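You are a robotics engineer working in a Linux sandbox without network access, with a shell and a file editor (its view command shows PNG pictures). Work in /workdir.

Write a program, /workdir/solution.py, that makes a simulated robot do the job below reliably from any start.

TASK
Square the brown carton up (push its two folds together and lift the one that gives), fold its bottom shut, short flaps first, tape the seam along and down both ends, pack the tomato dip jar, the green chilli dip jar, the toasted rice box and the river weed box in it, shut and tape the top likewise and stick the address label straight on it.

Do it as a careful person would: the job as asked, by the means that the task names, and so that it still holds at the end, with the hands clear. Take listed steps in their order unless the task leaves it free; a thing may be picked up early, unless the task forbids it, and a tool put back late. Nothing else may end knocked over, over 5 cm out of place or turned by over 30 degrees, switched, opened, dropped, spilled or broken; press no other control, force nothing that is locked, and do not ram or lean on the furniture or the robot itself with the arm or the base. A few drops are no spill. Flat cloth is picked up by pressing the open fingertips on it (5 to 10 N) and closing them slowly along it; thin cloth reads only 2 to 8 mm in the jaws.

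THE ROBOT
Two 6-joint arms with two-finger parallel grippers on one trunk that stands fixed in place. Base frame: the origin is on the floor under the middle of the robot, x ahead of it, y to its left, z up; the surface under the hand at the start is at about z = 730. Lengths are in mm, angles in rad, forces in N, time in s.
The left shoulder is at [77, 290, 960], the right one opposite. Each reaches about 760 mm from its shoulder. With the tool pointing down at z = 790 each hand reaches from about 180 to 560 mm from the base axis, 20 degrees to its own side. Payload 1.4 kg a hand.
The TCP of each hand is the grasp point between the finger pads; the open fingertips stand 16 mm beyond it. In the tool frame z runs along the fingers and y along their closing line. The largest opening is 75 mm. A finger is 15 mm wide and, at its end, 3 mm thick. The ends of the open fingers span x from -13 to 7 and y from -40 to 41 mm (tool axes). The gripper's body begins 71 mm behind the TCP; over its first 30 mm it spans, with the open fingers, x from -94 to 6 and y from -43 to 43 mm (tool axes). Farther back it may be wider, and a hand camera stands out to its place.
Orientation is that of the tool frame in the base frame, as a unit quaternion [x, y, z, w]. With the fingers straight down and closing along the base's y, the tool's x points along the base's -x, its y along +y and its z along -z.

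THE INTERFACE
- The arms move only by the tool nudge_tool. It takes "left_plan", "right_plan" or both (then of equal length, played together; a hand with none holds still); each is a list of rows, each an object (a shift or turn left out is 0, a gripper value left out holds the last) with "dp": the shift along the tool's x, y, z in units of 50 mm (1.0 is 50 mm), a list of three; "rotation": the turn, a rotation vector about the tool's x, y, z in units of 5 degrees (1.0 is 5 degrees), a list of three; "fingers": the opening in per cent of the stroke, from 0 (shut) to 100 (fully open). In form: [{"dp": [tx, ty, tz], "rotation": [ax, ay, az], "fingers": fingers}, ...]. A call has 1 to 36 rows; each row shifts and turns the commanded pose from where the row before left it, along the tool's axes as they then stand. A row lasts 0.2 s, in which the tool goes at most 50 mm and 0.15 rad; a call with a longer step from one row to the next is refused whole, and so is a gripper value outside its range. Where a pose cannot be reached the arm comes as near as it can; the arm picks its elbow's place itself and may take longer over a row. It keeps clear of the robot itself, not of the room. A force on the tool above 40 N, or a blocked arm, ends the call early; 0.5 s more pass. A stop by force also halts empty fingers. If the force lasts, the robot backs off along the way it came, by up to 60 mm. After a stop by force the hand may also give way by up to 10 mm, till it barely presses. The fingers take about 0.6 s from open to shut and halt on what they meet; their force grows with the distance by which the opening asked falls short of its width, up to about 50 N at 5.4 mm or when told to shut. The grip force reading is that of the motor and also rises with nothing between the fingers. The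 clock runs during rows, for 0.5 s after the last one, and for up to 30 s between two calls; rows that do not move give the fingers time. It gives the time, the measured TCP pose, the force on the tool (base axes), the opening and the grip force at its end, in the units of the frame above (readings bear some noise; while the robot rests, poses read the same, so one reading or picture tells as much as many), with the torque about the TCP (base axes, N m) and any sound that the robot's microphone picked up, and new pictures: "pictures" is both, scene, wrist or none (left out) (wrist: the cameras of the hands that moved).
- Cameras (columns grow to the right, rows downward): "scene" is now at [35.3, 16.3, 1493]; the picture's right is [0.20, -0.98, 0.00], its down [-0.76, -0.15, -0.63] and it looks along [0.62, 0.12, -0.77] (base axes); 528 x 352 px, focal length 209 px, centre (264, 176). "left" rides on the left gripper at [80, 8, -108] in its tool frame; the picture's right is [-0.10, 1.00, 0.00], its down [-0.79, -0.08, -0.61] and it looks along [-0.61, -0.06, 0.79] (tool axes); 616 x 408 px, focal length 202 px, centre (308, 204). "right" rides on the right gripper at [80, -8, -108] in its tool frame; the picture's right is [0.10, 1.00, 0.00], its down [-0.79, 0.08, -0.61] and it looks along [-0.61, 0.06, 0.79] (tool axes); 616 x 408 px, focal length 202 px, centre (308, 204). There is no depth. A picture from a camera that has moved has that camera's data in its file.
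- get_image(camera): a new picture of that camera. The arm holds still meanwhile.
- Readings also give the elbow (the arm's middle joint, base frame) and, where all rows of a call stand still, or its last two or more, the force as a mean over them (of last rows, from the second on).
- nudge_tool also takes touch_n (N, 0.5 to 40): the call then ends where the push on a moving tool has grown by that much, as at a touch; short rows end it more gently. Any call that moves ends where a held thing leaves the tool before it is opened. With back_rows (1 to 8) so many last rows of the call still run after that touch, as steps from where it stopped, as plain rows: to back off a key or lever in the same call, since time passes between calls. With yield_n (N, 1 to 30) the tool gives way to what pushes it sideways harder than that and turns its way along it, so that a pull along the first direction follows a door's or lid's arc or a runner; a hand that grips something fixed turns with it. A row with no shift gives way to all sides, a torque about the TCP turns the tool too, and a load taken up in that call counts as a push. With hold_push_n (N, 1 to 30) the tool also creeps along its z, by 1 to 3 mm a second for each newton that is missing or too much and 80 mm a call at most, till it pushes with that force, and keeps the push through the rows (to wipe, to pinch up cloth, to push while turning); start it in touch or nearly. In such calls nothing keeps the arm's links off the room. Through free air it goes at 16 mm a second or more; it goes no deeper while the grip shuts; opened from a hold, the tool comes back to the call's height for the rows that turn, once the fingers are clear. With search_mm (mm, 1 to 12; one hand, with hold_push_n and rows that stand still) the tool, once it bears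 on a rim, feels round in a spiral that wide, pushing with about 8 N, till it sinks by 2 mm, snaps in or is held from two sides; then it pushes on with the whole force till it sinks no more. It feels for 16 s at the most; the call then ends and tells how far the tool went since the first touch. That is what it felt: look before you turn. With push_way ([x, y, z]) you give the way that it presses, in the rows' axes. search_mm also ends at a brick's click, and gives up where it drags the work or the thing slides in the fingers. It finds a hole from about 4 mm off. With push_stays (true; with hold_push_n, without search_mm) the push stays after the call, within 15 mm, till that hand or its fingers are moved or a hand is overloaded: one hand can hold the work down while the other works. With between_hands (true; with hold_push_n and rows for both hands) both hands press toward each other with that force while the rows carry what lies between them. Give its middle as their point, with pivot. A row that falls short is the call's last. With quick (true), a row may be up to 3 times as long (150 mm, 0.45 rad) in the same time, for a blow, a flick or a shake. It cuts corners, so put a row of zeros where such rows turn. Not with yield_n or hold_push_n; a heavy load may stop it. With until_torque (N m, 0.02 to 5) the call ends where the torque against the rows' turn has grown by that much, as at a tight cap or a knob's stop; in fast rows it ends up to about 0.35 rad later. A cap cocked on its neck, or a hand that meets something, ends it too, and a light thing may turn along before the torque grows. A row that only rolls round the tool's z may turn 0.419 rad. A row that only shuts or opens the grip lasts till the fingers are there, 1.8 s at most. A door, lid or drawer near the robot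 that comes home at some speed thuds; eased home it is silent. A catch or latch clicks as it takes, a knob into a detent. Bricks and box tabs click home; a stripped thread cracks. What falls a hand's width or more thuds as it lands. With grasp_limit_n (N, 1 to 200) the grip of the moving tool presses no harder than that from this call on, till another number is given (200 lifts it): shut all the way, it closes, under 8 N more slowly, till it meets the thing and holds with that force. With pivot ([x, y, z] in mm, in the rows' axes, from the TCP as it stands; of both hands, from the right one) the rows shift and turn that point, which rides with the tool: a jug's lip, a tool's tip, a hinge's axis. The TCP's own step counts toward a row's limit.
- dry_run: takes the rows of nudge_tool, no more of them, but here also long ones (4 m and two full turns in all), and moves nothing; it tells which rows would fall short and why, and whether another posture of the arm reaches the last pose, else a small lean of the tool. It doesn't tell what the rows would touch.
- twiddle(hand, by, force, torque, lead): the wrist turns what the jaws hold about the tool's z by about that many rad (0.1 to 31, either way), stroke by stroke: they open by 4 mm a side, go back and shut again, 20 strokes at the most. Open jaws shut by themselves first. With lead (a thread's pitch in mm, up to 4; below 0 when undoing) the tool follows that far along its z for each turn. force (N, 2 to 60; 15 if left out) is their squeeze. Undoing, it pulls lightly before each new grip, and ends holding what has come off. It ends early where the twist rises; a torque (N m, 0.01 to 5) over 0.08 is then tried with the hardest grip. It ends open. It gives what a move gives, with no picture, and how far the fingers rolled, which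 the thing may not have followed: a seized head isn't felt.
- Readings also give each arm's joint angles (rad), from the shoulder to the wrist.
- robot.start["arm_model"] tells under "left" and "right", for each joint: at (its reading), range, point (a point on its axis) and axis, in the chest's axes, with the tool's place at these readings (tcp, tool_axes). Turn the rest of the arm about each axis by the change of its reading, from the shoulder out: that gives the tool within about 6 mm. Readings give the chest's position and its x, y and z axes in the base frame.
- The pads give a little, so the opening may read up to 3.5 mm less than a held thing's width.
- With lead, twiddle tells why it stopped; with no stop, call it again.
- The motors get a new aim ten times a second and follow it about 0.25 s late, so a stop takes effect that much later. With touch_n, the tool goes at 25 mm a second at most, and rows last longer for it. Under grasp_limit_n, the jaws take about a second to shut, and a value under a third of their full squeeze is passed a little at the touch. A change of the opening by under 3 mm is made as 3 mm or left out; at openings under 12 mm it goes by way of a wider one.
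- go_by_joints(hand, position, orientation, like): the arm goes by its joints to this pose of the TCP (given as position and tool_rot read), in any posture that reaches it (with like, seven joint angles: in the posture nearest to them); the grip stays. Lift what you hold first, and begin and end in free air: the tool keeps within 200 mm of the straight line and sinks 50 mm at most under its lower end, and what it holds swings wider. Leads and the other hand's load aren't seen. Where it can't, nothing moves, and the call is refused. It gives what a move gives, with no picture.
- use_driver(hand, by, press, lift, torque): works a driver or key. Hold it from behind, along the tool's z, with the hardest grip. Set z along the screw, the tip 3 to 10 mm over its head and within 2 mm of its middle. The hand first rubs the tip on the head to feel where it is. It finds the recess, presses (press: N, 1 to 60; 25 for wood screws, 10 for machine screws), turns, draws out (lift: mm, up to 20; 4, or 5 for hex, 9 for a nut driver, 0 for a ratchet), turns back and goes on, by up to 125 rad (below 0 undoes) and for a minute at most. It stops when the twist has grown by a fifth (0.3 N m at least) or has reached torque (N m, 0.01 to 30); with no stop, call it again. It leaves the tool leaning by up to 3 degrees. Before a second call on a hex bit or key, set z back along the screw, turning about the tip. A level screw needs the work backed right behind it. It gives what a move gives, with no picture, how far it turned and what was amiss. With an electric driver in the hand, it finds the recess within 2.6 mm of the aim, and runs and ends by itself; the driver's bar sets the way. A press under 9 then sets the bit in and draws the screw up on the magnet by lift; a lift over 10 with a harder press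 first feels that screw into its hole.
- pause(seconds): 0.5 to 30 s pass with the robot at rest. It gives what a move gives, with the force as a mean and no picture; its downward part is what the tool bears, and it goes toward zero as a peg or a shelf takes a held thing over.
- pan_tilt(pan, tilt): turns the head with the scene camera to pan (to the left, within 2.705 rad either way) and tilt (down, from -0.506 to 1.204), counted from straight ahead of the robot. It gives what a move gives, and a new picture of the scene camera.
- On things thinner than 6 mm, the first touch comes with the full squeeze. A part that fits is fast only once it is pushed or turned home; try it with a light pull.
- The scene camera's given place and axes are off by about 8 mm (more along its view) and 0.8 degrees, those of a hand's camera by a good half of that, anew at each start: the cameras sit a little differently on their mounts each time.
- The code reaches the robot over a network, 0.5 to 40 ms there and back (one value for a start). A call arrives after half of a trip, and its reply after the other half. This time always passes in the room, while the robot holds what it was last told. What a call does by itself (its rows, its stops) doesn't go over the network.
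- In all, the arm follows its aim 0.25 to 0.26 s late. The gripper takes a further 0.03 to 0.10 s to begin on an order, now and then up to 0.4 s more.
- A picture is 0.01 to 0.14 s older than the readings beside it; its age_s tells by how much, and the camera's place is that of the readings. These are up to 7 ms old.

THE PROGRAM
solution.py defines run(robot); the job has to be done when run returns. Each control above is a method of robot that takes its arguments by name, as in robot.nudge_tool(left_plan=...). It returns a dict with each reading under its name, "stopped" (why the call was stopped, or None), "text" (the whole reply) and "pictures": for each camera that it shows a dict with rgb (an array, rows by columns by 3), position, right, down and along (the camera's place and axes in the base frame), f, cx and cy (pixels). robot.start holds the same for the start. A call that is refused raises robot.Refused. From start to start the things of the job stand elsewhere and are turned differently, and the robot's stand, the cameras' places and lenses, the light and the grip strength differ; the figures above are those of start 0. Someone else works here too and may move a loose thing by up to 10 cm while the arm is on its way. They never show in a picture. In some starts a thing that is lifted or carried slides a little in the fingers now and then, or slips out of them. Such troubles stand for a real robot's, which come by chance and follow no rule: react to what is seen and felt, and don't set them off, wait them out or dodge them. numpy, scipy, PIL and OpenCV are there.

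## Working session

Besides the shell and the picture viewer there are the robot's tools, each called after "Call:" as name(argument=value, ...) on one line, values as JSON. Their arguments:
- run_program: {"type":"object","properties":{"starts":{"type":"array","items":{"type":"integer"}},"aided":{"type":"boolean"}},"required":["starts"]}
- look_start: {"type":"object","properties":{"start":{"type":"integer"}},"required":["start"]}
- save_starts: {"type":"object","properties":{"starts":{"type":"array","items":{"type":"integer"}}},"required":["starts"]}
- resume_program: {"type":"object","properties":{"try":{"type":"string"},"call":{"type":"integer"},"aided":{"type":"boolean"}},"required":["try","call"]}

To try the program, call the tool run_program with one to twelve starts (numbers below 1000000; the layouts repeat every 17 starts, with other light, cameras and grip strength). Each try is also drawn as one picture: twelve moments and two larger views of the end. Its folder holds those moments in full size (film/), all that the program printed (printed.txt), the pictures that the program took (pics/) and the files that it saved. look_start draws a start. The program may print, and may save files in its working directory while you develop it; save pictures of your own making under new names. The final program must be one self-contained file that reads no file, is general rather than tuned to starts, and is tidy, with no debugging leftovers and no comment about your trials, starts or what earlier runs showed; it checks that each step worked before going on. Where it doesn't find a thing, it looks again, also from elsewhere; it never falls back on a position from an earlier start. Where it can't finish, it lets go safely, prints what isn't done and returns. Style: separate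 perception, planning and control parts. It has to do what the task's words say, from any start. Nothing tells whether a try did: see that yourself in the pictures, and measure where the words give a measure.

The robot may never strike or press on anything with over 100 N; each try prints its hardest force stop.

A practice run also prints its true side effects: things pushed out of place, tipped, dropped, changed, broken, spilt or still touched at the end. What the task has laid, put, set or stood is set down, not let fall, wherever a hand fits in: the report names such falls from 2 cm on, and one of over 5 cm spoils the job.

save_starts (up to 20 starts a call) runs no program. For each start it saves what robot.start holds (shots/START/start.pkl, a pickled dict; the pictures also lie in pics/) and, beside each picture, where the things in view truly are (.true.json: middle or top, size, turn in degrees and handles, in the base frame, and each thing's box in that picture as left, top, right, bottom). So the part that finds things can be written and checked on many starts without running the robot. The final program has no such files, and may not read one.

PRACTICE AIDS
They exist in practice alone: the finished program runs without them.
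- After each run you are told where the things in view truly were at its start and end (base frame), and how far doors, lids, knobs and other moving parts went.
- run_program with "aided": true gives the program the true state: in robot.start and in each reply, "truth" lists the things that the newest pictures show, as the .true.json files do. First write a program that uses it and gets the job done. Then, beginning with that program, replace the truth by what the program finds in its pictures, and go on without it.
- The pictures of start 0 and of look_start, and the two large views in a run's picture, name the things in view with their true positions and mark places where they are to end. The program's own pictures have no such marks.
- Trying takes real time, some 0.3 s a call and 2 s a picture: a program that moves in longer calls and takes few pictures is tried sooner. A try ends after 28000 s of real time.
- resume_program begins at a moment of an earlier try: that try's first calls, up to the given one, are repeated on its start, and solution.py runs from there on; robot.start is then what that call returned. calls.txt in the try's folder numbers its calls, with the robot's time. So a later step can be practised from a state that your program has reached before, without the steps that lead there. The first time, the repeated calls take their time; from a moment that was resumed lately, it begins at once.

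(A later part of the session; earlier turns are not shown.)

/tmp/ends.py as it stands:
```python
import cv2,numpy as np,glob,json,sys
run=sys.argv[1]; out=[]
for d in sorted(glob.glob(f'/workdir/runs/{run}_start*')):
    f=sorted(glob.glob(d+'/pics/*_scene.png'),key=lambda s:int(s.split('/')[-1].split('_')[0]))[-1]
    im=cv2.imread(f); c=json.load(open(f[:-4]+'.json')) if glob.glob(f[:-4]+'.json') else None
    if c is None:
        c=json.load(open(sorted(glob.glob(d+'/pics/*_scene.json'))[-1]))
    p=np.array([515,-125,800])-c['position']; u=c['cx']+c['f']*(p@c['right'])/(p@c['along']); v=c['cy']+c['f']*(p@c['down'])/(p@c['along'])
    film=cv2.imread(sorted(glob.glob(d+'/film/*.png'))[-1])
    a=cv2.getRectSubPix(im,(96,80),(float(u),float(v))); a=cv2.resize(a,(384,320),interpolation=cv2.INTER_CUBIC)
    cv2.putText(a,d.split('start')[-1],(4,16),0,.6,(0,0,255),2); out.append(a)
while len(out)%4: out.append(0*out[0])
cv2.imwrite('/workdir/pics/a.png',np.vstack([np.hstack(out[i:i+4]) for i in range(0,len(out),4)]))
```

Call:
run_program(starts=[1038,1045,1046,1047,1048,1049,1050,1051,1052,1053,1054])

```text
start 1038: the program ran to its end; ended at 1522 s after 1128 calls; force stops 0; side effects: none; picture: runs/132_start1038/film.png
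truly, at the start (base frame, mm): brown carton middle [456.0, -158.0, 732.0], turned -71.0 degrees; tomato dip jar middle [393.0, 34.0, 763.0], turned -55.0 degrees; brown carton inside top [416.0, -172.0, 808.0], turned -71.0 degrees; green chilli dip jar middle [379.0, 140.0, 763.0], turned -137.0 degrees; toasted rice box middle [542.0, 31.0, 750.0], turned -97.0 degrees; river weed box middle [504.0, 117.0, 747.0], turned -79.0 degrees; address label middle [646.0, 74.0, 805.0], turned -97.0 degrees; brown carton left bottom flap middle [368.0, -156.0, 738.0], turned to 0.0 degrees (shut 90.0, open 0.0); brown carton front bottom flap middle [375.0, -186.0, 732.0], turned to 0.0 degrees (shut 90.0, open 0.0); brown carton left wall middle [446.0, -129.0, 738.0], turned to 2.0 degrees (shut 90.0, open 0.0); brown carton back bottom flap middle [424.0, -328.0, 741.0], turned to 0.0 degrees (shut 90.0, open 0.0); copper die middle [466.0, 230.0, 742.0], turned -90.0 degrees; brown carton back wall middle [505.0, -299.0, 741.0], turned to 178.0 degrees (shut 90.0, open 0.0); brown carton left top flap middle [524.0, -102.0, 738.0], turned to 0.0 degrees (shut 90.0, open 0.0); brown carton front top flap middle [538.0, -129.0, 732.0], turned to 0.0 degrees (shut 90.0, open 0.0); brass die middle [466.0, 310.0, 742.0], turned -90.0 degrees
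truly, at the end (base frame, mm): brown carton middle [557.0, -86.0, 780.0], turned -50.0 degrees; address label middle [521.0, -120.0, 830.0], turned -139.0 degrees; black die middle [466.0, 390.0, 742.0], turned -90.0 degrees; brass die middle [466.0, 310.0, 742.0], turned -90.0 degrees; copper die middle [466.0, 230.0, 742.0], turned -90.0 degrees; noodle press base middle [518.0, 580.0, 818.0], turned -90.0 degrees; wing nut middle [561.0, 390.0, 740.0], turned -90.0 degrees; wing nut middle [561.0, 315.0, 740.0], turned -90.0 degrees
truly, parts that move: brown carton left bottom flap turns from 90 (shut) to 0 (open) degrees: 0 at the start, 0 to 103 on the way, 89.7 at the end; brown carton front bottom flap turns from 90 (shut) to 0 (open) degrees: 0 at the start, -2.3 to 90.3 on the way, 90 at the end; brown carton left wall turns from 90 (shut) to 0 (open) degrees: 2 at the start, 2 to 135 on the way, 88.5 at the end; brown carton back bottom flap turns from 90 (shut) to 0 (open) degrees: 0 at the start, -26 to 90.3 on the way, 90 at the end; brown carton back wall turns from 90 (shut) to 0 (open) degrees: 178 at the start, 45 to 178 on the way, 91.5 at the end; brown carton left top flap turns from 90 (shut) to 0 (open) degrees: 0 at the start, 0 to 104.7 on the way, 89.9 at the end; brown carton front top flap turns from 90 (shut) to 0 (open) degrees: 0 at the start, -9.7 to 90.3 on the way, 90.2 at the end; brown carton back top flap turns from 90 (shut) to 0 (open) degrees: 0 at the start, -0.9 to 90.3 on the way, 89.9 at the end
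The carton is packed, taped and labelled.

start 1045: the program ran to its end; ended at 1529 s after 1130 calls; force stops 0; side effects: none; picture: runs/132_start1045/film.png
truly, at the start (base frame, mm): tomato dip jar middle [387.0, 80.0, 763.0], turned -70.0 degrees; brown carton inside top [511.0, -120.0, 808.0], turned -124.0 degrees; green chilli dip jar middle [360.0, -62.0, 763.0], turned 80.0 degrees; toasted rice box middle [393.0, 167.0, 750.0], turned -78.0 degrees; river weed box middle [544.0, 153.0, 747.0], turned -171.0 degrees; address label middle [695.0, 117.0, 805.0], turned -74.0 degrees; brown carton back bottom flap middle [391.0, -220.0, 741.0], turned to 0.0 degrees (shut 90.0, open 0.0); brown carton right bottom flap middle [378.0, -248.0, 734.0], turned to -0.0 degrees (shut 90.0, open 0.0); brown carton front bottom flap middle [474.0, -95.0, 732.0], turned to 0.0 degrees (shut 90.0, open 0.0); brown carton left bottom flap middle [494.0, -73.0, 738.0], turned to 0.0 degrees (shut 90.0, open 0.0); copper die middle [466.0, 280.0, 742.0], turned -90.0 degrees; brown carton back wall middle [463.0, -268.0, 741.0], turned to 178.0 degrees (shut 90.0, open 0.0); brown carton left wall middle [563.0, -118.0, 738.0], turned to 2.0 degrees (shut 90.0, open 0.0); brass die middle [466.0, 360.0, 742.0], turned -90.0 degrees; hand wheel middle [561.0, 280.0, 737.0], turned -90.0 degrees; brown carton back top flap middle [535.0, -316.0, 741.0], turned to 0.0 degrees (shut 90.0, open 0.0)
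truly, at the end (base frame, mm): brown carton middle [553.0, -95.0, 780.0], turned -51.0 degrees; tomato dip jar middle [479.0, -59.0, 770.0], turned 78.0 degrees; address label middle [514.0, -126.0, 830.0], turned -140.0 degrees; black die middle [466.0, 440.0, 742.0], turned -90.0 degrees; brass die middle [466.0, 360.0, 742.0], turned -90.0 degrees; copper die middle [466.0, 280.0, 742.0], turned -90.0 degrees; wing nut middle [561.0, 440.0, 740.0], turned -90.0 degrees; wing nut middle [561.0, 365.0, 740.0], turned -90.0 degrees; noodle press base middle [518.0, 630.0, 818.0], turned -90.0 degrees; hand wheel middle [561.0, 280.0, 737.0], turned -90.0 degrees
truly, parts that move: brown carton back bottom flap turns from 90 (shut) to 0 (open) degrees: 0 at the start, -26.5 to 90.3 on the way, 90 at the end; brown carton right bottom flap turns from 90 (shut) to 0 (open) degrees: -0 at the start, -0 to 153.5 on the way, 89.7 at the end; brown carton front bottom flap turns from 90 (shut) to 0 (open) degrees: 0 at the start, -4.6 to 90.3 on the way, 90 at the end; brown carton left bottom flap turns from 90 (shut) to 0 (open) degrees: 0 at the start, 0 to 108.8 on the way, 89.7 at the end; brown carton back wall turns from 90 (shut) to 0 (open) degrees: 178 at the start, 45 to 178 on the way, 90.1 at the end; brown carton left wall turns from 90 (shut) to 0 (open) degrees: 2 at the start, 2 to 135 on the way, 89.9 at the end; brown carton back top flap turns from 90 (shut) to 0 (open) degrees: 0 at the start, -0.8 to 90.3 on the way, 89.8 at the end; brown carton front top flap turns from 90 (shut) to 0 (open) degrees: 0 at the start, -9.8 to 90.3 on the way, 90.2 at the end
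The carton is packed, taped and labelled.

start 1046: the program ran to its end; ended at 1427 s after 1063 calls; force stops 0; side effects: none; picture: runs/132_start1046/film.png
truly, at the start (base frame, mm): brown carton middle [495.0, -106.0, 732.0], turned -90.0 degrees; tomato dip jar middle [373.0, 111.0, 763.0], turned -58.0 degrees; brown carton inside top [453.0, -106.0, 808.0], turned -90.0 degrees; green chilli dip jar middle [665.0, 9.0, 763.0], turned 110.0 degrees; toasted rice box middle [557.0, 68.0, 750.0], turned 4.0 degrees; river weed box middle [488.0, 149.0, 747.0], turned -91.0 degrees; address label middle [660.0, 124.0, 805.0], turned -90.0 degrees; black die middle [466.0, 440.0, 742.0], turned -90.0 degrees; brown carton left bottom flap middle [413.0, -76.0, 738.0], turned to 0.0 degrees (shut 90.0, open 0.0); brown carton front bottom flap middle [409.0, -106.0, 732.0], turned to 0.0 degrees (shut 90.0, open 0.0); brass die middle [466.0, 360.0, 742.0], turned -90.0 degrees; brown carton back bottom flap middle [409.0, -256.0, 741.0], turned to 0.0 degrees (shut 90.0, open 0.0); copper die middle [466.0, 280.0, 742.0], turned -90.0 degrees; brown carton left wall middle [495.0, -76.0, 738.0], turned to 2.0 degrees (shut 90.0, open 0.0); wing nut middle [561.0, 440.0, 740.0], turned -90.0 degrees; noodle press base middle [518.0, 630.0, 818.0], turned -90.0 degrees
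truly, at the end (base frame, mm): brown carton middle [553.0, -96.0, 780.0], turned -51.0 degrees; tomato dip jar middle [479.0, -60.0, 770.0], turned -78.0 degrees; address label middle [519.0, -132.0, 831.0], turned -138.0 degrees; black die middle [466.0, 440.0, 742.0], turned -90.0 degrees; brass die middle [466.0, 360.0, 742.0], turned -90.0 degrees; copper die middle [466.0, 280.0, 742.0], turned -90.0 degrees; wing nut middle [561.0, 440.0, 740.0], turned -90.0 degrees; wing nut middle [561.0, 365.0, 740.0], turned -90.0 degrees; noodle press base middle [518.0, 630.0, 818.0], turned -90.0 degrees; hand wheel middle [561.0, 280.0, 737.0], turned -90.0 degrees
truly, parts that move: brown carton left bottom flap turns from 90 (shut) to 0 (open) degrees: 0 at the start, 0 to 105.9 on the way, 89.7 at the end; brown carton front bottom flap turns from 90 (shut) to 0 (open) degrees: 0 at the start, -2.5 to 90.3 on the way, 90 at the end; brown carton back bottom flap turns from 90 (shut) to 0 (open) degrees: 0 at the start, -25.7 to 90.3 on the way, 90 at the end; brown carton left wall turns from 90 (shut) to 0 (open) degrees: 2 at the start, 2 to 135 on the way, 88.9 at the end; brown carton back wall turns from 90 (shut) to 0 (open) degrees: 178 at the start, 45 to 178 on the way, 91.1 at the end; brown carton left top flap turns from 90 (shut) to 0 (open) degrees: 0 at the start, 0 to 98.3 on the way, 89.8 at the end; brown carton back top flap turns from 90 (shut) to 0 (open) degrees: 0 at the start, -0.5 to 90.3 on the way, 89.9 at the end; brown carton front top flap turns from 90 (shut) to 0 (open) degrees: 0 at the start, -8.3 to 90.3 on the way, 90.2 at the end
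The carton is packed, taped and labelled.

start 1047: the program ran to its end; ended at 1435 s after 1072 calls; force stops 0; side effects: none; picture: runs/132_start1047/film.png
truly, at the start (base frame, mm): brown carton middle [426.0, -116.0, 732.0], turned -83.0 degrees; tomato dip jar middle [320.0, 80.0, 763.0], turned -3.0 degrees; brown carton inside top [384.0, -120.0, 808.0], turned -83.0 degrees; green chilli dip jar middle [367.0, 161.0, 763.0], turned 76.0 degrees; toasted rice box middle [422.0, 60.0, 750.0], turned 99.0 degrees; river weed box middle [491.0, 151.0, 747.0], turned -38.0 degrees; address label middle [589.0, 92.0, 805.0], turned -86.0 degrees; brown carton left bottom flap middle [340.0, -95.0, 738.0], turned to 0.0 degrees (shut 90.0, open 0.0); brown carton front bottom flap middle [340.0, -126.0, 732.0], turned to 0.0 degrees (shut 90.0, open 0.0); brown carton left wall middle [422.0, -86.0, 738.0], turned to 2.0 degrees (shut 90.0, open 0.0); brown carton back bottom flap middle [357.0, -275.0, 741.0], turned to 0.0 degrees (shut 90.0, open 0.0); copper die middle [416.0, 280.0, 742.0], turned -90.0 degrees; brown carton left top flap middle [504.0, -76.0, 738.0], turned to 0.0 degrees (shut 90.0, open 0.0); brown carton back wall middle [443.0, -264.0, 741.0], turned to 178.0 degrees (shut 90.0, open 0.0); brown carton front top flap middle [511.0, -105.0, 732.0], turned to 0.0 degrees (shut 90.0, open 0.0); brass die middle [416.0, 360.0, 742.0], turned -90.0 degrees
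truly, at the end (base frame, mm): brown carton middle [544.0, -89.0, 780.0], turned -50.0 degrees; address label middle [507.0, -119.0, 830.0], turned -139.0 degrees; black die middle [416.0, 440.0, 742.0], turned -90.0 degrees; brass die middle [416.0, 360.0, 742.0], turned -90.0 degrees; copper die middle [416.0, 280.0, 742.0], turned -90.0 degrees; wing nut middle [511.0, 440.0, 740.0], turned -90.0 degrees; wing nut middle [511.0, 365.0, 740.0], turned -90.0 degrees; noodle press base middle [468.0, 630.0, 818.0], turned -90.0 degrees; hand wheel middle [511.0, 280.0, 737.0], turned -90.0 degrees; red tape gun middle [460.0, -497.0, 759.0], turned 2.0 degrees
truly, parts that move: brown carton left bottom flap turns from 90 (shut) to 0 (open) degrees: 0 at the start, 0 to 105.7 on the way, 89.7 at the end; brown carton front bottom flap turns from 90 (shut) to 0 (open) degrees: 0 at the start, -2 to 90.3 on the way, 90 at the end; brown carton left wall turns from 90 (shut) to 0 (open) degrees: 2 at the start, 2 to 135 on the way, 89.4 at the end; brown carton back bottom flap turns from 90 (shut) to 0 (open) degrees: 0 at the start, -26.4 to 90.3 on the way, 90 at the end; brown carton left top flap turns from 90 (shut) to 0 (open) degrees: 0 at the start, 0 to 104.5 on the way, 89.9 at the end; brown carton back wall turns from 90 (shut) to 0 (open) degrees: 178 at the start, 45 to 178 on the way, 90.6 at the end; brown carton front top flap turns from 90 (shut) to 0 (open) degrees: 0 at the start, -9.8 to 90.3 on the way, 90.2 at the end; brown carton back top flap turns from 90 (shut) to 0 (open) degrees: 0 at the start, -1.1 to 90.3 on the way, 89.9 at the end
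The carton is packed, taped and labelled.

start 1048: the program ran to its end; ended at 1656 s after 1236 calls; force stops 0; side effects: none; picture: runs/132_start1048/film.png
truly, at the start (base frame, mm): brown carton middle [400.0, -66.0, 732.0], turned -88.0 degrees; tomato dip jar middle [496.0, 73.0, 763.0], turned 179.0 degrees; brown carton inside top [358.0, -68.0, 808.0], turned -88.0 degrees; green chilli dip jar middle [398.0, 101.0, 763.0], turned 28.0 degrees; toasted rice box middle [643.0, -155.0, 750.0], turned -161.0 degrees; river weed box middle [568.0, 162.0, 747.0], turned 66.0 degrees; address label middle [669.0, 131.0, 805.0], turned -85.0 degrees; brown carton left bottom flap middle [316.0, -39.0, 738.0], turned to 0.0 degrees (shut 90.0, open 0.0); brown carton front bottom flap middle [314.0, -69.0, 732.0], turned to 0.0 degrees (shut 90.0, open 0.0); brown carton left wall middle [399.0, -36.0, 738.0], turned to 2.0 degrees (shut 90.0, open 0.0); brown carton back bottom flap middle [319.0, -219.0, 741.0], turned to 0.0 degrees (shut 90.0, open 0.0); brown carton back wall middle [405.0, -216.0, 741.0], turned to 178.0 degrees (shut 90.0, open 0.0); brown carton left top flap middle [481.0, -33.0, 738.0], turned to 0.0 degrees (shut 90.0, open 0.0); brown carton front top flap middle [486.0, -63.0, 732.0], turned to 0.0 degrees (shut 90.0, open 0.0); black die middle [466.0, 440.0, 742.0], turned -90.0 degrees; brown carton back top flap middle [492.0, -213.0, 741.0], turned to 0.0 degrees (shut 90.0, open 0.0)
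truly, at the end (base frame, mm): brown carton middle [555.0, -93.0, 780.0], turned -50.0 degrees; tomato dip jar middle [483.0, -59.0, 770.0], turned -59.0 degrees; address label middle [520.0, -134.0, 830.0], turned -139.0 degrees; black die middle [466.0, 440.0, 742.0], turned -90.0 degrees; brass die middle [466.0, 360.0, 742.0], turned -90.0 degrees; copper die middle [466.0, 280.0, 742.0], turned -90.0 degrees; wing nut middle [561.0, 440.0, 740.0], turned -90.0 degrees; wing nut middle [561.0, 365.0, 740.0], turned -90.0 degrees; noodle press base middle [518.0, 630.0, 818.0], turned -90.0 degrees; hand wheel middle [561.0, 280.0, 737.0], turned -90.0 degrees
truly, parts that move: brown carton left bottom flap turns from 90 (shut) to 0 (open) degrees: 0 at the start, 0 to 105.4 on the way, 89.7 at the end; brown carton front bottom flap turns from 90 (shut) to 0 (open) degrees: 0 at the start, -2.6 to 90.3 on the way, 90 at the end; brown carton left wall turns from 90 (shut) to 0 (open) degrees: 2 at the start, 2 to 135 on the way, 88.5 at the end; brown carton back bottom flap turns from 90 (shut) to 0 (open) degrees: 0 at the start, -26 to 90.3 on the way, 90 at the end; brown carton back wall turns from 90 (shut) to 0 (open) degrees: 178 at the start, 45 to 178 on the way, 91.5 at the end; brown carton left top flap turns from 90 (shut) to 0 (open) degrees: 0 at the start, -1.4 to 103.6 on the way, 89.9 at the end; brown carton front top flap turns from 90 (shut) to 0 (open) degrees: 0 at the start, -8.3 to 90.3 on the way, 90.2 at the end; brown carton back top flap turns from 90 (shut) to 0 (open) degrees: 0 at the start, -1.5 to 90.3 on the way, 89.9 at the end
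Trouble with the step 'pack the tomato dip jar': the grip missed the tomato dip jar
The carton is packed, taped and labelled.

start 1049: the program ran to its end; ended at 1562 s after 1180 calls; force stops 0; side effects: none; picture: runs/132_start1049/film.png
truly, at the start (base frame, mm): brown carton middle [420.0, -143.0, 732.0], turned -69.0 degrees; tomato dip jar middle [396.0, 89.0, 763.0], turned 56.0 degrees; brown carton inside top [381.0, -158.0, 808.0], turned -69.0 degrees; green chilli dip jar middle [366.0, 186.0, 763.0], turned -10.0 degrees; toasted rice box middle [593.0, 24.0, 750.0], turned 136.0 degrees; river weed box middle [609.0, 167.0, 747.0], turned -173.0 degrees; address label middle [687.0, 130.0, 805.0], turned -91.0 degrees; brown carton left bottom flap middle [332.0, -144.0, 738.0], turned to 0.0 degrees (shut 90.0, open 0.0); brown carton front bottom flap middle [339.0, -174.0, 732.0], turned to 0.0 degrees (shut 90.0, open 0.0); brown carton left wall middle [410.0, -115.0, 738.0], turned to 2.0 degrees (shut 90.0, open 0.0); black die middle [466.0, 440.0, 742.0], turned -90.0 degrees; brown carton back bottom flap middle [392.0, -314.0, 741.0], turned to 0.0 degrees (shut 90.0, open 0.0); brass die middle [466.0, 360.0, 742.0], turned -90.0 degrees; brown carton back wall middle [473.0, -284.0, 741.0], turned to 178.0 degrees (shut 90.0, open 0.0); brown carton left top flap middle [487.0, -86.0, 738.0], turned to 0.0 degrees (shut 90.0, open 0.0); brown carton front top flap middle [501.0, -113.0, 732.0], turned to 0.0 degrees (shut 90.0, open 0.0)
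truly, at the end (base frame, mm): brown carton middle [556.0, -86.0, 780.0], turned -49.0 degrees; tomato dip jar middle [482.0, -50.0, 770.0], turned 101.0 degrees; address label middle [521.0, -124.0, 830.0], turned -139.0 degrees; black die middle [466.0, 440.0, 742.0], turned -90.0 degrees; brass die middle [466.0, 360.0, 742.0], turned -90.0 degrees; copper die middle [466.0, 280.0, 742.0], turned -90.0 degrees; wing nut middle [561.0, 440.0, 740.0], turned -90.0 degrees; wing nut middle [561.0, 365.0, 740.0], turned -90.0 degrees; noodle press base middle [518.0, 630.0, 818.0], turned -90.0 degrees; hand wheel middle [561.0, 280.0, 737.0], turned -90.0 degrees
truly, parts that move: brown carton left bottom flap turns from 90 (shut) to 0 (open) degrees: 0 at the start, 0 to 99.5 on the way, 89.7 at the end; brown carton front bottom flap turns from 90 (shut) to 0 (open) degrees: 0 at the start, -2.3 to 90.3 on the way, 90 at the end; brown carton left wall turns from 90 (shut) to 0 (open) degrees: 2 at the start, 2 to 135 on the way, 88.5 at the end; brown carton back bottom flap turns from 90 (shut) to 0 (open) degrees: 0 at the start, -27.6 to 90.3 on the way, 90 at the end; brown carton back wall turns from 90 (shut) to 0 (open) degrees: 178 at the start, 45 to 178 on the way, 91.5 at the end; brown carton left top flap turns from 90 (shut) to 0 (open) degrees: 0 at the start, 0 to 108.7 on the way, 89.9 at the end; brown carton front top flap turns from 90 (shut) to 0 (open) degrees: 0 at the start, -8.8 to 90.3 on the way, 90.2 at the end; brown carton back top flap turns from 90 (shut) to 0 (open) degrees: 0 at the start, -0.4 to 90.3 on the way, 89.9 at the end
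Trouble with the step 'pack the river weed box': a move ended early: stopped in row 11 (left hand): the held thing left the tool; the commanded pose is now the measured one
Trouble with the step 'tape its top': a move ended early: stopped in row 4 (right hand): the held thing left the tool; the commanded pose is now the measured one
The carton is packed, taped and labelled.

start 1050: the program ran to its end; ended at 1637 s after 1240 calls; force stops 0; side effects: none; picture: runs/132_start1050/film.png
truly, at the start (base frame, mm): tomato dip jar middle [510.0, 81.0, 763.0], turned -78.0 degrees; brown carton inside top [530.0, -128.0, 808.0], turned -127.0 degrees; green chilli dip jar middle [425.0, 62.0, 763.0], turned -164.0 degrees; toasted rice box middle [575.0, 175.0, 750.0], turned -55.0 degrees; river weed box middle [416.0, 166.0, 747.0], turned -154.0 degrees; address label middle [732.0, 130.0, 805.0], turned -88.0 degrees; brown carton back bottom flap middle [405.0, -222.0, 741.0], turned to 0.0 degrees (shut 90.0, open 0.0); brown carton right bottom flap middle [390.0, -248.0, 734.0], turned to -0.0 degrees (shut 90.0, open 0.0); brown carton front bottom flap middle [494.0, -101.0, 732.0], turned to 0.0 degrees (shut 90.0, open 0.0); brown carton left bottom flap middle [516.0, -79.0, 738.0], turned to 0.0 degrees (shut 90.0, open 0.0); brown carton back wall middle [474.0, -273.0, 741.0], turned to 178.0 degrees (shut 90.0, open 0.0); black die middle [516.0, 440.0, 742.0], turned -90.0 degrees; brown carton left wall middle [582.0, -129.0, 738.0], turned to 2.0 degrees (shut 90.0, open 0.0); brass die middle [516.0, 360.0, 742.0], turned -90.0 degrees; brown carton back top flap middle [544.0, -325.0, 741.0], turned to 0.0 degrees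 (shut 90.0, open 0.0); copper die middle [516.0, 280.0, 742.0], turned -90.0 degrees
truly, at the end (base frame, mm): brown carton middle [557.0, -98.0, 780.0], turned -51.0 degrees; address label middle [520.0, -128.0, 830.0], turned -140.0 degrees; black die middle [516.0, 440.0, 742.0], turned -90.0 degrees; brass die middle [516.0, 360.0, 742.0], turned -90.0 degrees; copper die middle [516.0, 280.0, 742.0], turned -90.0 degrees
truly, parts that move: brown carton back bottom flap turns from 90 (shut) to 0 (open) degrees: 0 at the start, -26.4 to 90.3 on the way, 90 at the end; brown carton right bottom flap turns from 90 (shut) to 0 (open) degrees: -0 at the start, -0 to 148 on the way, 89.7 at the end; brown carton front bottom flap turns from 90 (shut) to 0 (open) degrees: 0 at the start, -2.3 to 90.3 on the way, 90 at the end; brown carton left bottom flap turns from 90 (shut) to 0 (open) degrees: 0 at the start, 0 to 105.6 on the way, 89.7 at the end; brown carton back wall turns from 90 (shut) to 0 (open) degrees: 178 at the start, 45 to 178 on the way, 91.4 at the end; brown carton left wall turns from 90 (shut) to 0 (open) degrees: 2 at the start, 2 to 135 on the way, 88.6 at the end; brown carton back top flap turns from 90 (shut) to 0 (open) degrees: 0 at the start, -0.4 to 90.3 on the way, 89.9 at the end; brown carton left top flap turns from 90 (shut) to 0 (open) degrees: 0 at the start, 0 to 103.9 on the way, 89.9 at the end
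Trouble with the step 'tape its bottom': the tape on the bottom has a gap
The carton is packed, taped and labelled.

start 1051: the program ran to its end; ended at 1550 s after 1167 calls; force stops 0; side effects: none; picture: runs/132_start1051/film.png
truly, at the start (base frame, mm): tomato dip jar middle [422.0, 52.0, 763.0], turned 105.0 degrees; brown carton inside top [573.0, -68.0, 808.0], turned -177.0 degrees; green chilli dip jar middle [386.0, 187.0, 763.0], turned -35.0 degrees; toasted rice box middle [510.0, 74.0, 750.0], turned -90.0 degrees; river weed box middle [500.0, 178.0, 747.0], turned 92.0 degrees; address label middle [660.0, 124.0, 805.0], turned -90.0 degrees; copper die middle [466.0, 280.0, 742.0], turned -90.0 degrees; brass die middle [466.0, 360.0, 742.0], turned -90.0 degrees; brown carton right wall middle [396.0, -121.0, 734.0], turned to 2.0 degrees (shut 90.0, open 0.0); brown carton right bottom flap middle [391.0, -39.0, 734.0], turned to -0.0 degrees (shut 90.0, open 0.0); brown carton back wall middle [426.0, -119.0, 741.0], turned to 178.0 degrees (shut 90.0, open 0.0); brown carton back bottom flap middle [421.0, -33.0, 741.0], turned to 0.0 degrees (shut 90.0, open 0.0); hand wheel middle [561.0, 280.0, 737.0], turned -90.0 degrees; brown carton right top flap middle [401.0, -203.0, 734.0], turned to -0.0 degrees (shut 90.0, open 0.0); brown carton back top flap middle [431.0, -206.0, 741.0], turned to 0.0 degrees (shut 90.0, open 0.0); black die middle [466.0, 440.0, 742.0], turned -90.0 degrees
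truly, at the end (base frame, mm): brown carton middle [542.0, -82.0, 780.0], turned -48.0 degrees; tomato dip jar middle [466.0, -47.0, 770.0], turned -59.0 degrees; address label middle [513.0, -122.0, 830.0], turned -136.0 degrees; black die middle [466.0, 440.0, 742.0], turned -90.0 degrees; brass die middle [466.0, 360.0, 742.0], turned -90.0 degrees; copper die middle [466.0, 280.0, 742.0], turned -90.0 degrees; wing nut middle [561.0, 440.0, 740.0], turned -90.0 degrees; wing nut middle [561.0, 365.0, 740.0], turned -90.0 degrees; noodle press base middle [518.0, 630.0, 818.0], turned -90.0 degrees; hand wheel middle [561.0, 280.0, 737.0], turned -90.0 degrees
truly, parts that move: brown carton right wall turns from 90 (shut) to 0 (open) degrees: 2 at the start, 2 to 135 on the way, 88.4 at the end; brown carton right bottom flap turns from 90 (shut) to 0 (open) degrees: -0 at the start, -0.6 to 153.7 on the way, 89.7 at the end; brown carton back wall turns from 90 (shut) to 0 (open) degrees: 178 at the start, 45 to 178 on the way, 91.6 at the end; brown carton back bottom flap turns from 90 (shut) to 0 (open) degrees: 0 at the start, -27.1 to 90.3 on the way, 90 at the end; brown carton right top flap turns from 90 (shut) to 0 (open) degrees: -0 at the start, -4.3 to 145.7 on the way, 89.9 at the end; brown carton back top flap turns from 90 (shut) to 0 (open) degrees: 0 at the start, -5.9 to 90.3 on the way, 89.9 at the end; brown carton front top flap turns from 90 (shut) to 0 (open) degrees: 0 at the start, -13.4 to 90.3 on the way, 90.2 at the end; brown carton left top flap turns from 90 (shut) to 0 (open) degrees: 0 at the start, -0.9 to 109.4 on the way, 89.9 at the end
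The carton is packed, taped and labelled.

start 1052: the program ran to its end; ended at 1609 s after 1161 calls; force stops 0; side effects: none; picture: runs/132_start1052/film.png
truly, at the start (base frame, mm): brown carton middle [477.0, -26.0, 732.0], turned -79.0 degrees; tomato dip jar middle [382.0, 130.0, 763.0], turned 93.0 degrees; brown carton inside top [436.0, -34.0, 808.0], turned -79.0 degrees; green chilli dip jar middle [363.0, 212.0, 763.0], turned -86.0 degrees; toasted rice box middle [481.0, 161.0, 750.0], turned -149.0 degrees; river weed box middle [275.0, 272.0, 747.0], turned -158.0 degrees; address label middle [641.0, 170.0, 805.0], turned -91.0 degrees; copper die middle [416.0, 330.0, 742.0], turned -90.0 degrees; brass die middle [416.0, 410.0, 742.0], turned -90.0 degrees; hand wheel middle [511.0, 330.0, 737.0], turned -90.0 degrees; brown carton left bottom flap middle [390.0, -12.0, 738.0], turned to 0.0 degrees (shut 90.0, open 0.0); brown carton front bottom flap middle [392.0, -42.0, 732.0], turned to 0.0 degrees (shut 90.0, open 0.0); wing nut middle [511.0, 415.0, 740.0], turned -90.0 degrees; brown carton back bottom flap middle [420.0, -189.0, 741.0], turned to 0.0 degrees (shut 90.0, open 0.0); black die middle [416.0, 490.0, 742.0], turned -90.0 degrees; brown carton left wall middle [471.0, 4.0, 738.0], turned to 2.0 degrees (shut 90.0, open 0.0)
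truly, at the end (base frame, mm): brown carton middle [549.0, -94.0, 780.0], turned -49.0 degrees; tomato dip jar middle [474.0, -61.0, 770.0], turned -155.0 degrees; address label middle [511.0, -127.0, 830.0], turned -140.0 degrees; brass die middle [416.0, 410.0, 742.0], turned -90.0 degrees; black die middle [416.0, 490.0, 742.0], turned -90.0 degrees; copper die middle [416.0, 330.0, 742.0], turned -90.0 degrees; wing nut middle [511.0, 415.0, 740.0], turned -90.0 degrees; wing nut middle [511.0, 490.0, 740.0], turned -90.0 degrees; hand wheel middle [511.0, 330.0, 737.0], turned -90.0 degrees; noodle press base middle [468.0, 680.0, 818.0], turned -90.0 degrees; press spindle middle [621.0, 370.0, 780.0], turned -90.0 degrees
truly, parts that move: brown carton left bottom flap turns from 90 (shut) to 0 (open) degrees: 0 at the start, 0 to 105.7 on the way, 89.7 at the end; brown carton front bottom flap turns from 90 (shut) to 0 (open) degrees: 0 at the start, -3.1 to 90.3 on the way, 90 at the end; brown carton back bottom flap turns from 90 (shut) to 0 (open) degrees: 0 at the start, -28.1 to 90.3 on the way, 90 at the end; brown carton left wall turns from 90 (shut) to 0 (open) degrees: 2 at the start, 2 to 135 on the way, 88.5 at the end; brown carton back wall turns from 90 (shut) to 0 (open) degrees: 178 at the start, 45 to 178 on the way, 91.5 at the end; brown carton back top flap turns from 90 (shut) to 0 (open) degrees: 0 at the start, -0.6 to 90.3 on the way, 89.9 at the end; brown carton front top flap turns from 90 (shut) to 0 (open) degrees: 0 at the start, -8.7 to 90.3 on the way, 90.1 at the end; brown carton left top flap turns from 90 (shut) to 0 (open) degrees: 0 at the start, -1.1 to 100.8 on the way, 89.8 at the end
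Trouble with the step 'pack the river weed box': the grip missed the river weed box
The carton is packed, taped and labelled.

start 1053: the program ran to its end; ended at 1862 s after 1327 calls; force stops 1, the hardest at 40 N; side effects: none; picture: runs/132_start1053/film.png
truly, at the start (base frame, mm): brown carton middle [408.0, -150.0, 732.0], turned -17.0 degrees; tomato dip jar middle [337.0, 76.0, 763.0], turned -86.0 degrees; brown carton inside top [396.0, -190.0, 808.0], turned -17.0 degrees; green chilli dip jar middle [309.0, 157.0, 763.0], turned -64.0 degrees; toasted rice box middle [473.0, 57.0, 750.0], turned -95.0 degrees; river weed box middle [435.0, 154.0, 747.0], turned -101.0 degrees; address label middle [611.0, 111.0, 805.0], turned -91.0 degrees; brown carton left bottom flap middle [356.0, -220.0, 738.0], turned to 0.0 degrees (shut 90.0, open 0.0); brown carton left wall middle [379.0, -141.0, 738.0], turned to 2.0 degrees (shut 90.0, open 0.0); brown carton front bottom flap middle [383.0, -232.0, 732.0], turned to 0.0 degrees (shut 90.0, open 0.0); black die middle [416.0, 440.0, 742.0], turned -90.0 degrees; brown carton left top flap middle [403.0, -62.0, 738.0], turned to 0.0 degrees (shut 90.0, open 0.0); brass die middle [416.0, 360.0, 742.0], turned -90.0 degrees; brown carton front top flap middle [433.0, -67.0, 732.0], turned to 0.0 degrees (shut 90.0, open 0.0); brown carton back bottom flap middle [527.0, -276.0, 741.0], turned to 0.0 degrees (shut 90.0, open 0.0); brown carton back wall middle [552.0, -193.0, 741.0], turned to 178.0 degrees (shut 90.0, open 0.0)
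truly, at the end (base frame, mm): brown carton middle [557.0, -93.0, 780.0], turned -50.0 degrees; tomato dip jar middle [484.0, -55.0, 770.0], turned -74.0 degrees; address label middle [521.0, -129.0, 830.0], turned -139.0 degrees; black die middle [416.0, 440.0, 742.0], turned -90.0 degrees; brass die middle [416.0, 360.0, 742.0], turned -90.0 degrees; copper die middle [416.0, 280.0, 742.0], turned -90.0 degrees; wing nut middle [511.0, 440.0, 740.0], turned -90.0 degrees; wing nut middle [511.0, 365.0, 740.0], turned -90.0 degrees; noodle press base middle [468.0, 630.0, 818.0], turned -90.0 degrees; hand wheel middle [511.0, 280.0, 737.0], turned -90.0 degrees
truly, parts that move: brown carton left bottom flap turns from 90 (shut) to 0 (open) degrees: 0 at the start, 0 to 104.8 on the way, 89.7 at the end; brown carton left wall turns from 90 (shut) to 0 (open) degrees: 2 at the start, 2 to 135 on the way, 89.9 at the end; brown carton front bottom flap turns from 90 (shut) to 0 (open) degrees: 0 at the start, -2.1 to 90.3 on the way, 90 at the end; brown carton left top flap turns from 90 (shut) to 0 (open) degrees: 0 at the start, 0 to 104.7 on the way, 89.9 at the end; brown carton front top flap turns from 90 (shut) to 0 (open) degrees: 0 at the start, -8 to 90.3 on the way, 90.2 at the end; brown carton back bottom flap turns from 90 (shut) to 0 (open) degrees: 0 at the start, -27.1 to 90.3 on the way, 90 at the end; brown carton back wall turns from 90 (shut) to 0 (open) degrees: 178 at the start, 45 to 178 on the way, 90.1 at the end; brown carton right bottom flap turns from 90 (shut) to 0 (open) degrees: -0 at the start, -0 to 149.8 on the way, 89.7 at the end
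Trouble with the step 'square the carton up': a move ended early: stopped in row 2 (right hand): the held thing left the tool; the commanded pose is now the measured one
Trouble with the step 'square the carton up': a move ended early: stopped in row 4 (left hand): the force on the tool passed its limit at 40 N (the readings are from after the stop); the commanded pose is now the measured one
Trouble with the step 'fold its bottom': a move ended early: stopped in row 15 (left hand): the arm was blocked; the commanded pose is now the measured one
Trouble with the step 'fold its bottom': a move ended early: stopped in row 15 (left hand): the arm was blocked (hand on something outside); the commanded pose is now the measured one
Trouble with the step 'pack the river weed box': a move ended early: stopped in row 12 (left hand): the held thing left the tool; the commanded pose is now the measured one
The carton is packed, taped and labelled.

start 1054: the program ran to its end; ended at 1442 s after 1055 calls; force stops 0; side effects: none; picture: runs/132_start1054/film.png
truly, at the start (base frame, mm): brown carton middle [455.0, -127.0, 732.0], turned -115.0 degrees; tomato dip jar middle [304.0, 63.0, 763.0], turned -94.0 degrees; brown carton inside top [417.0, -109.0, 808.0], turned -115.0 degrees; green chilli dip jar middle [357.0, 173.0, 763.0], turned 62.0 degrees; toasted rice box middle [507.0, 48.0, 750.0], turned -45.0 degrees; river weed box middle [459.0, 160.0, 747.0], turned -69.0 degrees; address label middle [656.0, 137.0, 805.0], turned -94.0 degrees; brown carton front bottom flap middle [377.0, -90.0, 732.0], turned to 0.0 degrees (shut 90.0, open 0.0); brown carton back bottom flap middle [313.0, -225.0, 741.0], turned to 0.0 degrees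 (shut 90.0, open 0.0); brown carton left bottom flap middle [393.0, -64.0, 738.0], turned to 0.0 degrees (shut 90.0, open 0.0); copper die middle [416.0, 280.0, 742.0], turned -90.0 degrees; brown carton left wall middle [468.0, -100.0, 738.0], turned to 2.0 degrees (shut 90.0, open 0.0); brown carton back wall middle [391.0, -262.0, 741.0], turned to 178.0 degrees (shut 90.0, open 0.0); brass die middle [416.0, 360.0, 742.0], turned -90.0 degrees; hand wheel middle [511.0, 280.0, 737.0], turned -90.0 degrees; brown carton left top flap middle [542.0, -135.0, 738.0], turned to 0.0 degrees (shut 90.0, open 0.0)
truly, at the end (base frame, mm): brown carton middle [554.0, -89.0, 780.0], turned -52.0 degrees; tomato dip jar middle [480.0, -52.0, 770.0], turned 102.0 degrees; address label middle [515.0, -121.0, 830.0], turned -142.0 degrees; black die middle [416.0, 440.0, 742.0], turned -90.0 degrees; brass die middle [416.0, 360.0, 742.0], turned -90.0 degrees; copper die middle [416.0, 280.0, 742.0], turned -90.0 degrees; wing nut middle [511.0, 440.0, 740.0], turned -90.0 degrees; wing nut middle [511.0, 365.0, 740.0], turned -90.0 degrees; noodle press base middle [468.0, 630.0, 818.0], turned -90.0 degrees; hand wheel middle [511.0, 280.0, 737.0], turned -90.0 degrees
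truly, parts that move: brown carton front bottom flap turns from 90 (shut) to 0 (open) degrees: 0 at the start, -2.4 to 90.3 on the way, 90 at the end; brown carton back bottom flap turns from 90 (shut) to 0 (open) degrees: 0 at the start, -19.8 to 90.3 on the way, 90 at the end; brown carton left bottom flap turns from 90 (shut) to 0 (open) degrees: 0 at the start, 0 to 108.1 on the way, 89.7 at the end; brown carton left wall turns from 90 (shut) to 0 (open) degrees: 2 at the start, 2 to 135 on the way, 89.8 at the end; brown carton back wall turns from 90 (shut) to 0 (open) degrees: 178 at the start, 45 to 178 on the way, 90.2 at the end; brown carton left top flap turns from 90 (shut) to 0 (open) degrees: 0 at the start, -1.3 to 99.7 on the way, 89.9 at the end; brown carton front top flap turns from 90 (shut) to 0 (open) degrees: 0 at the start, -8.8 to 90.3 on the way, 90.2 at the end; brown carton back top flap turns from 90 (shut) to 0 (open) degrees: 0 at the start, -0.6 to 90.3 on the way, 89.8 at the end
The carton is packed, taped and labelled.
```

```bash
cd /workdir; cmp solution.py runs/132_start1054/solution.py && echo "same as run"; cp solution.py old/solution_132.py; timeout 60 python /tmp/ends.py 132
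timeout 60 python - <<'E'
import cv2,numpy as np,glob
num=lambda s:int(s.split('/')[-1].split('_')[0])
rows=[]
for s in (1049,1052,1053):
    fs=sorted(glob.glob(f'runs/132_start{s}/pics/*_scene.png'),key=num); N=num(fs[-1])
    fs=[f for f in fs if .52*N<num(f)<.76*N]; fs=[fs[int(i)] for i in np.linspace(0,len(fs)-1,14)]
    o=[]
    for f in fs:
        a=cv2.resize(cv2.imread(f)[90:260,150:360],(264,214),interpolation=cv2.INTER_CUBIC); cv2.putText(a,f'{s}:{num(f)}',(3,14),0,.5,(0,0,255),2); o.append(a)
    rows+=[np.hstack(o[:7]),np.hstack(o[7:])]
cv2.imwrite('pics/b.png',np.vstack(rows))
E
```

```text
same as run
```

View /workdir/pics/a.png

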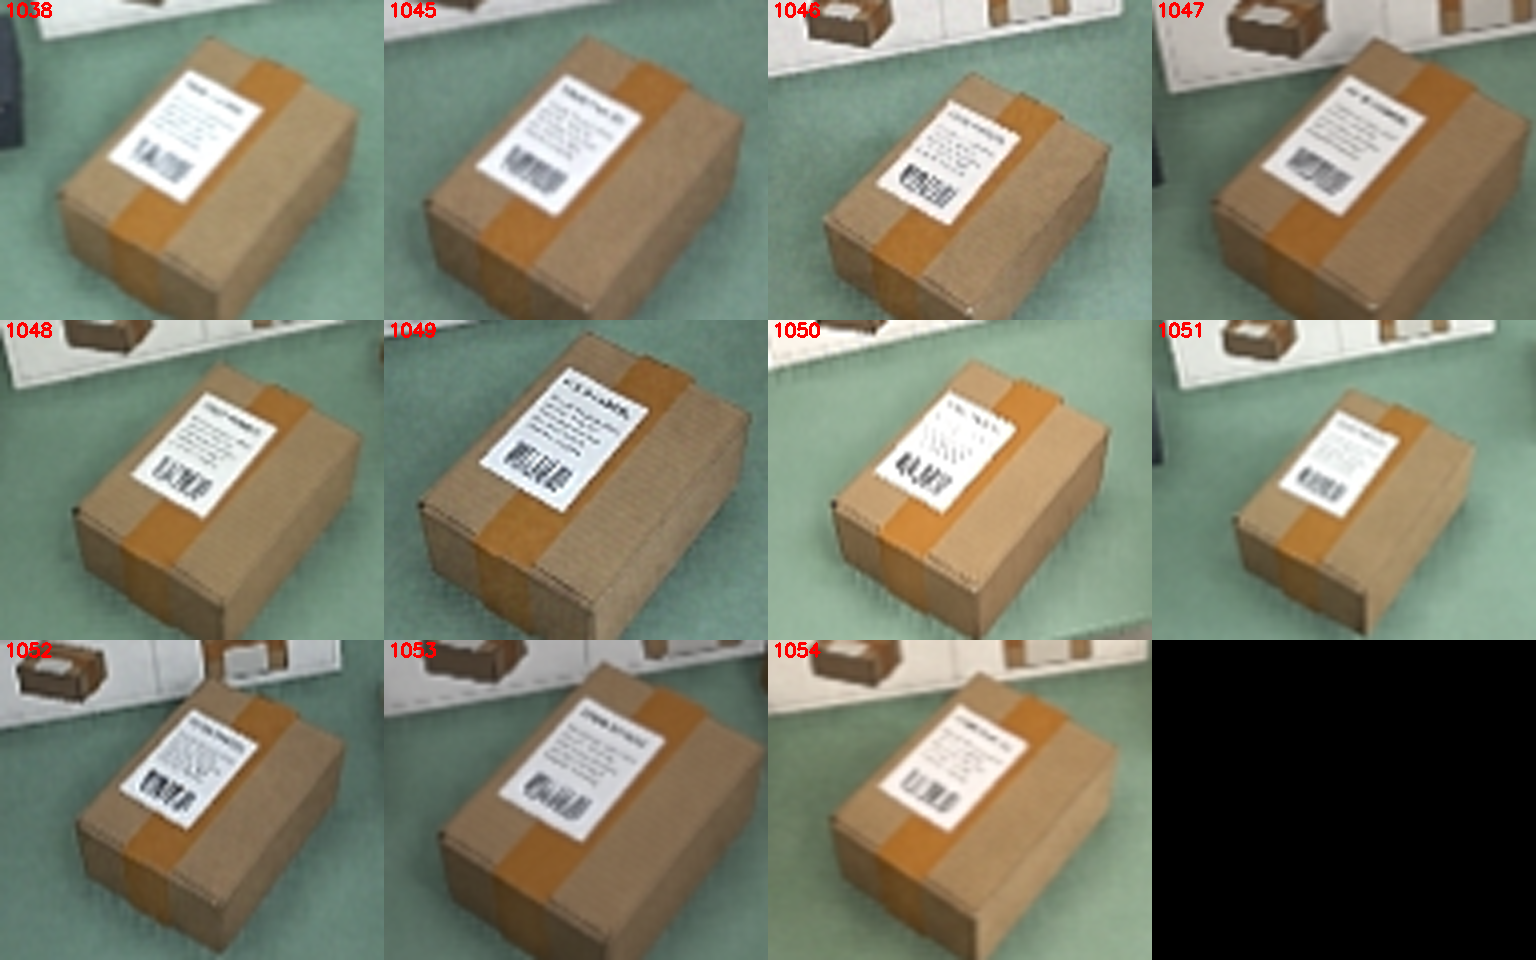

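View /workdir/pics/b.png

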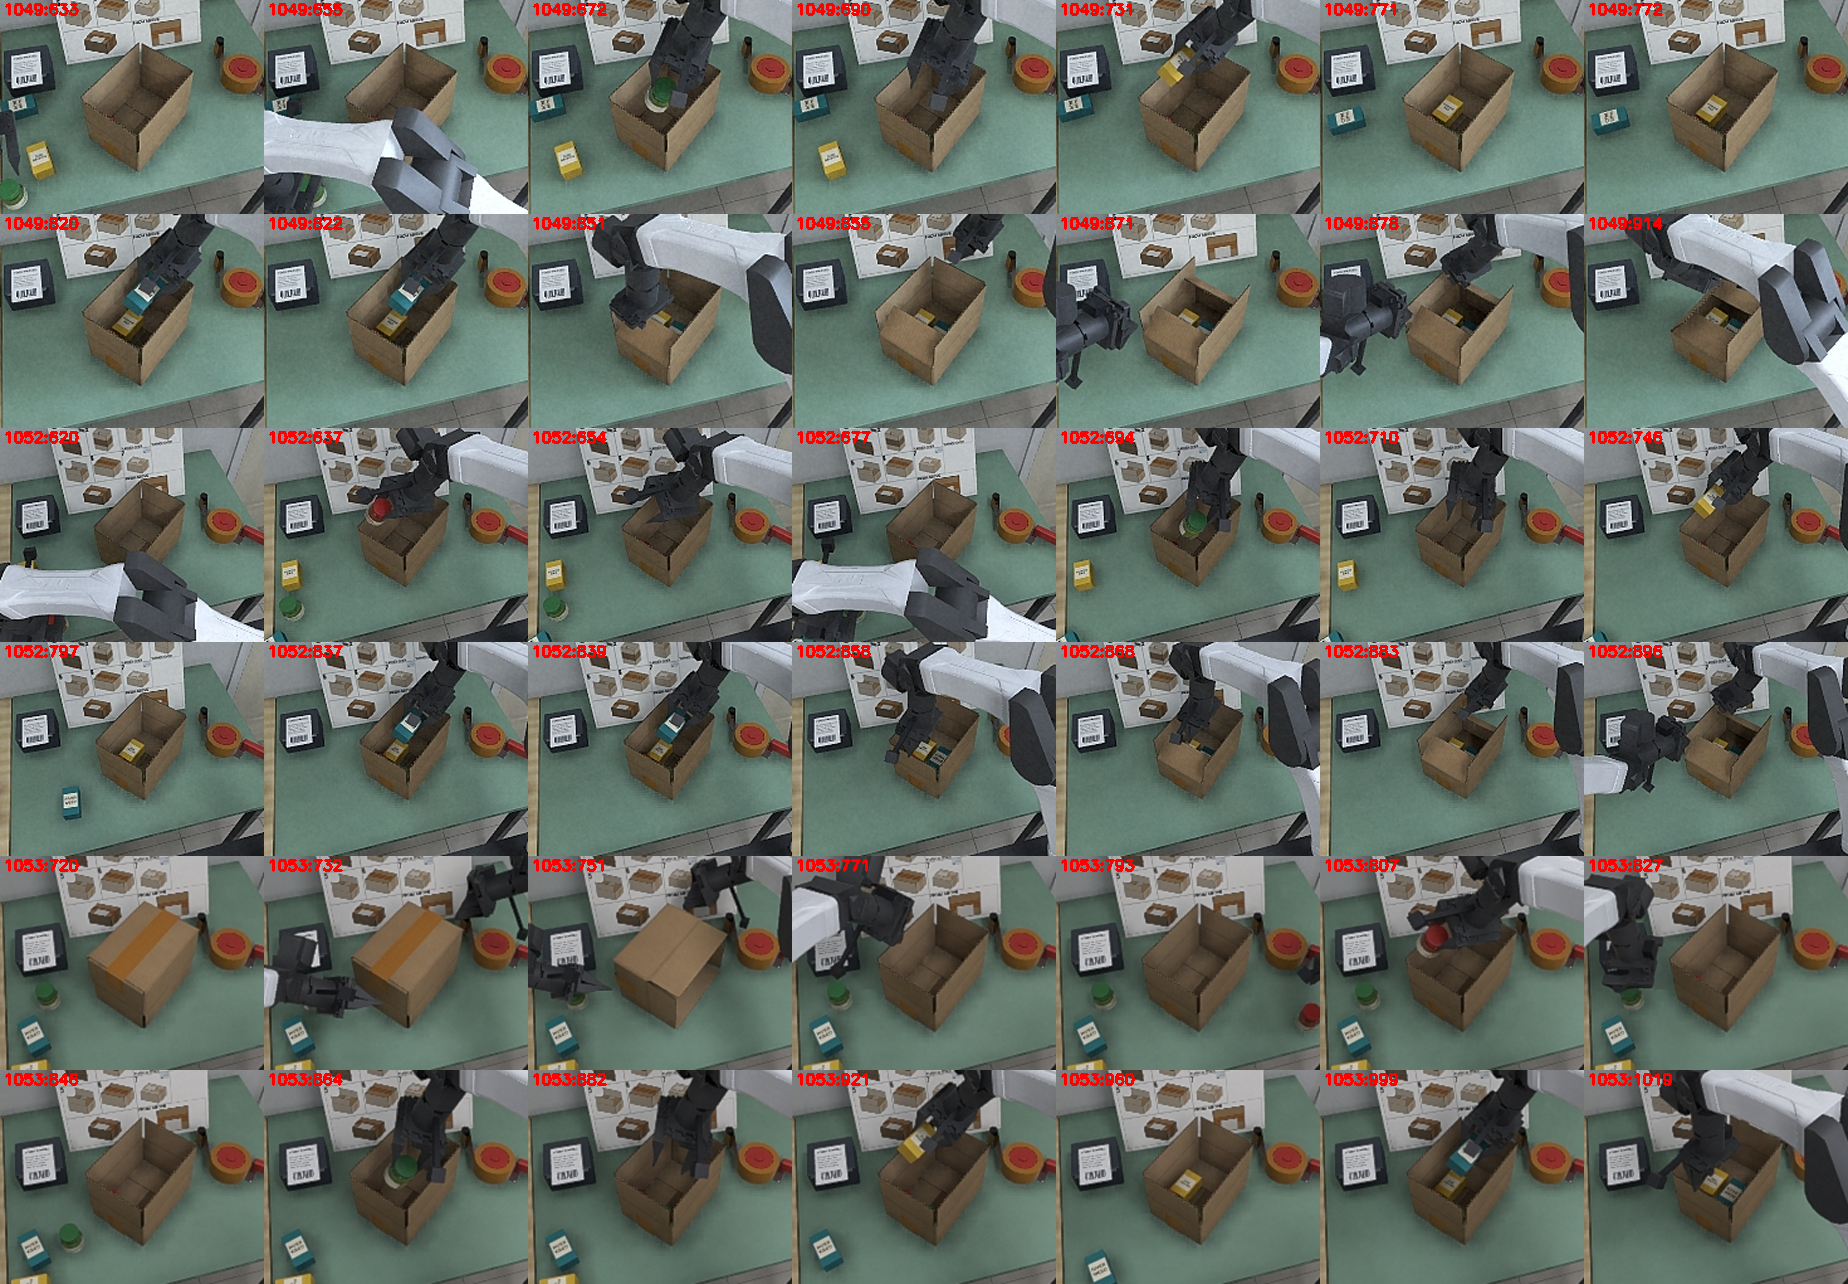

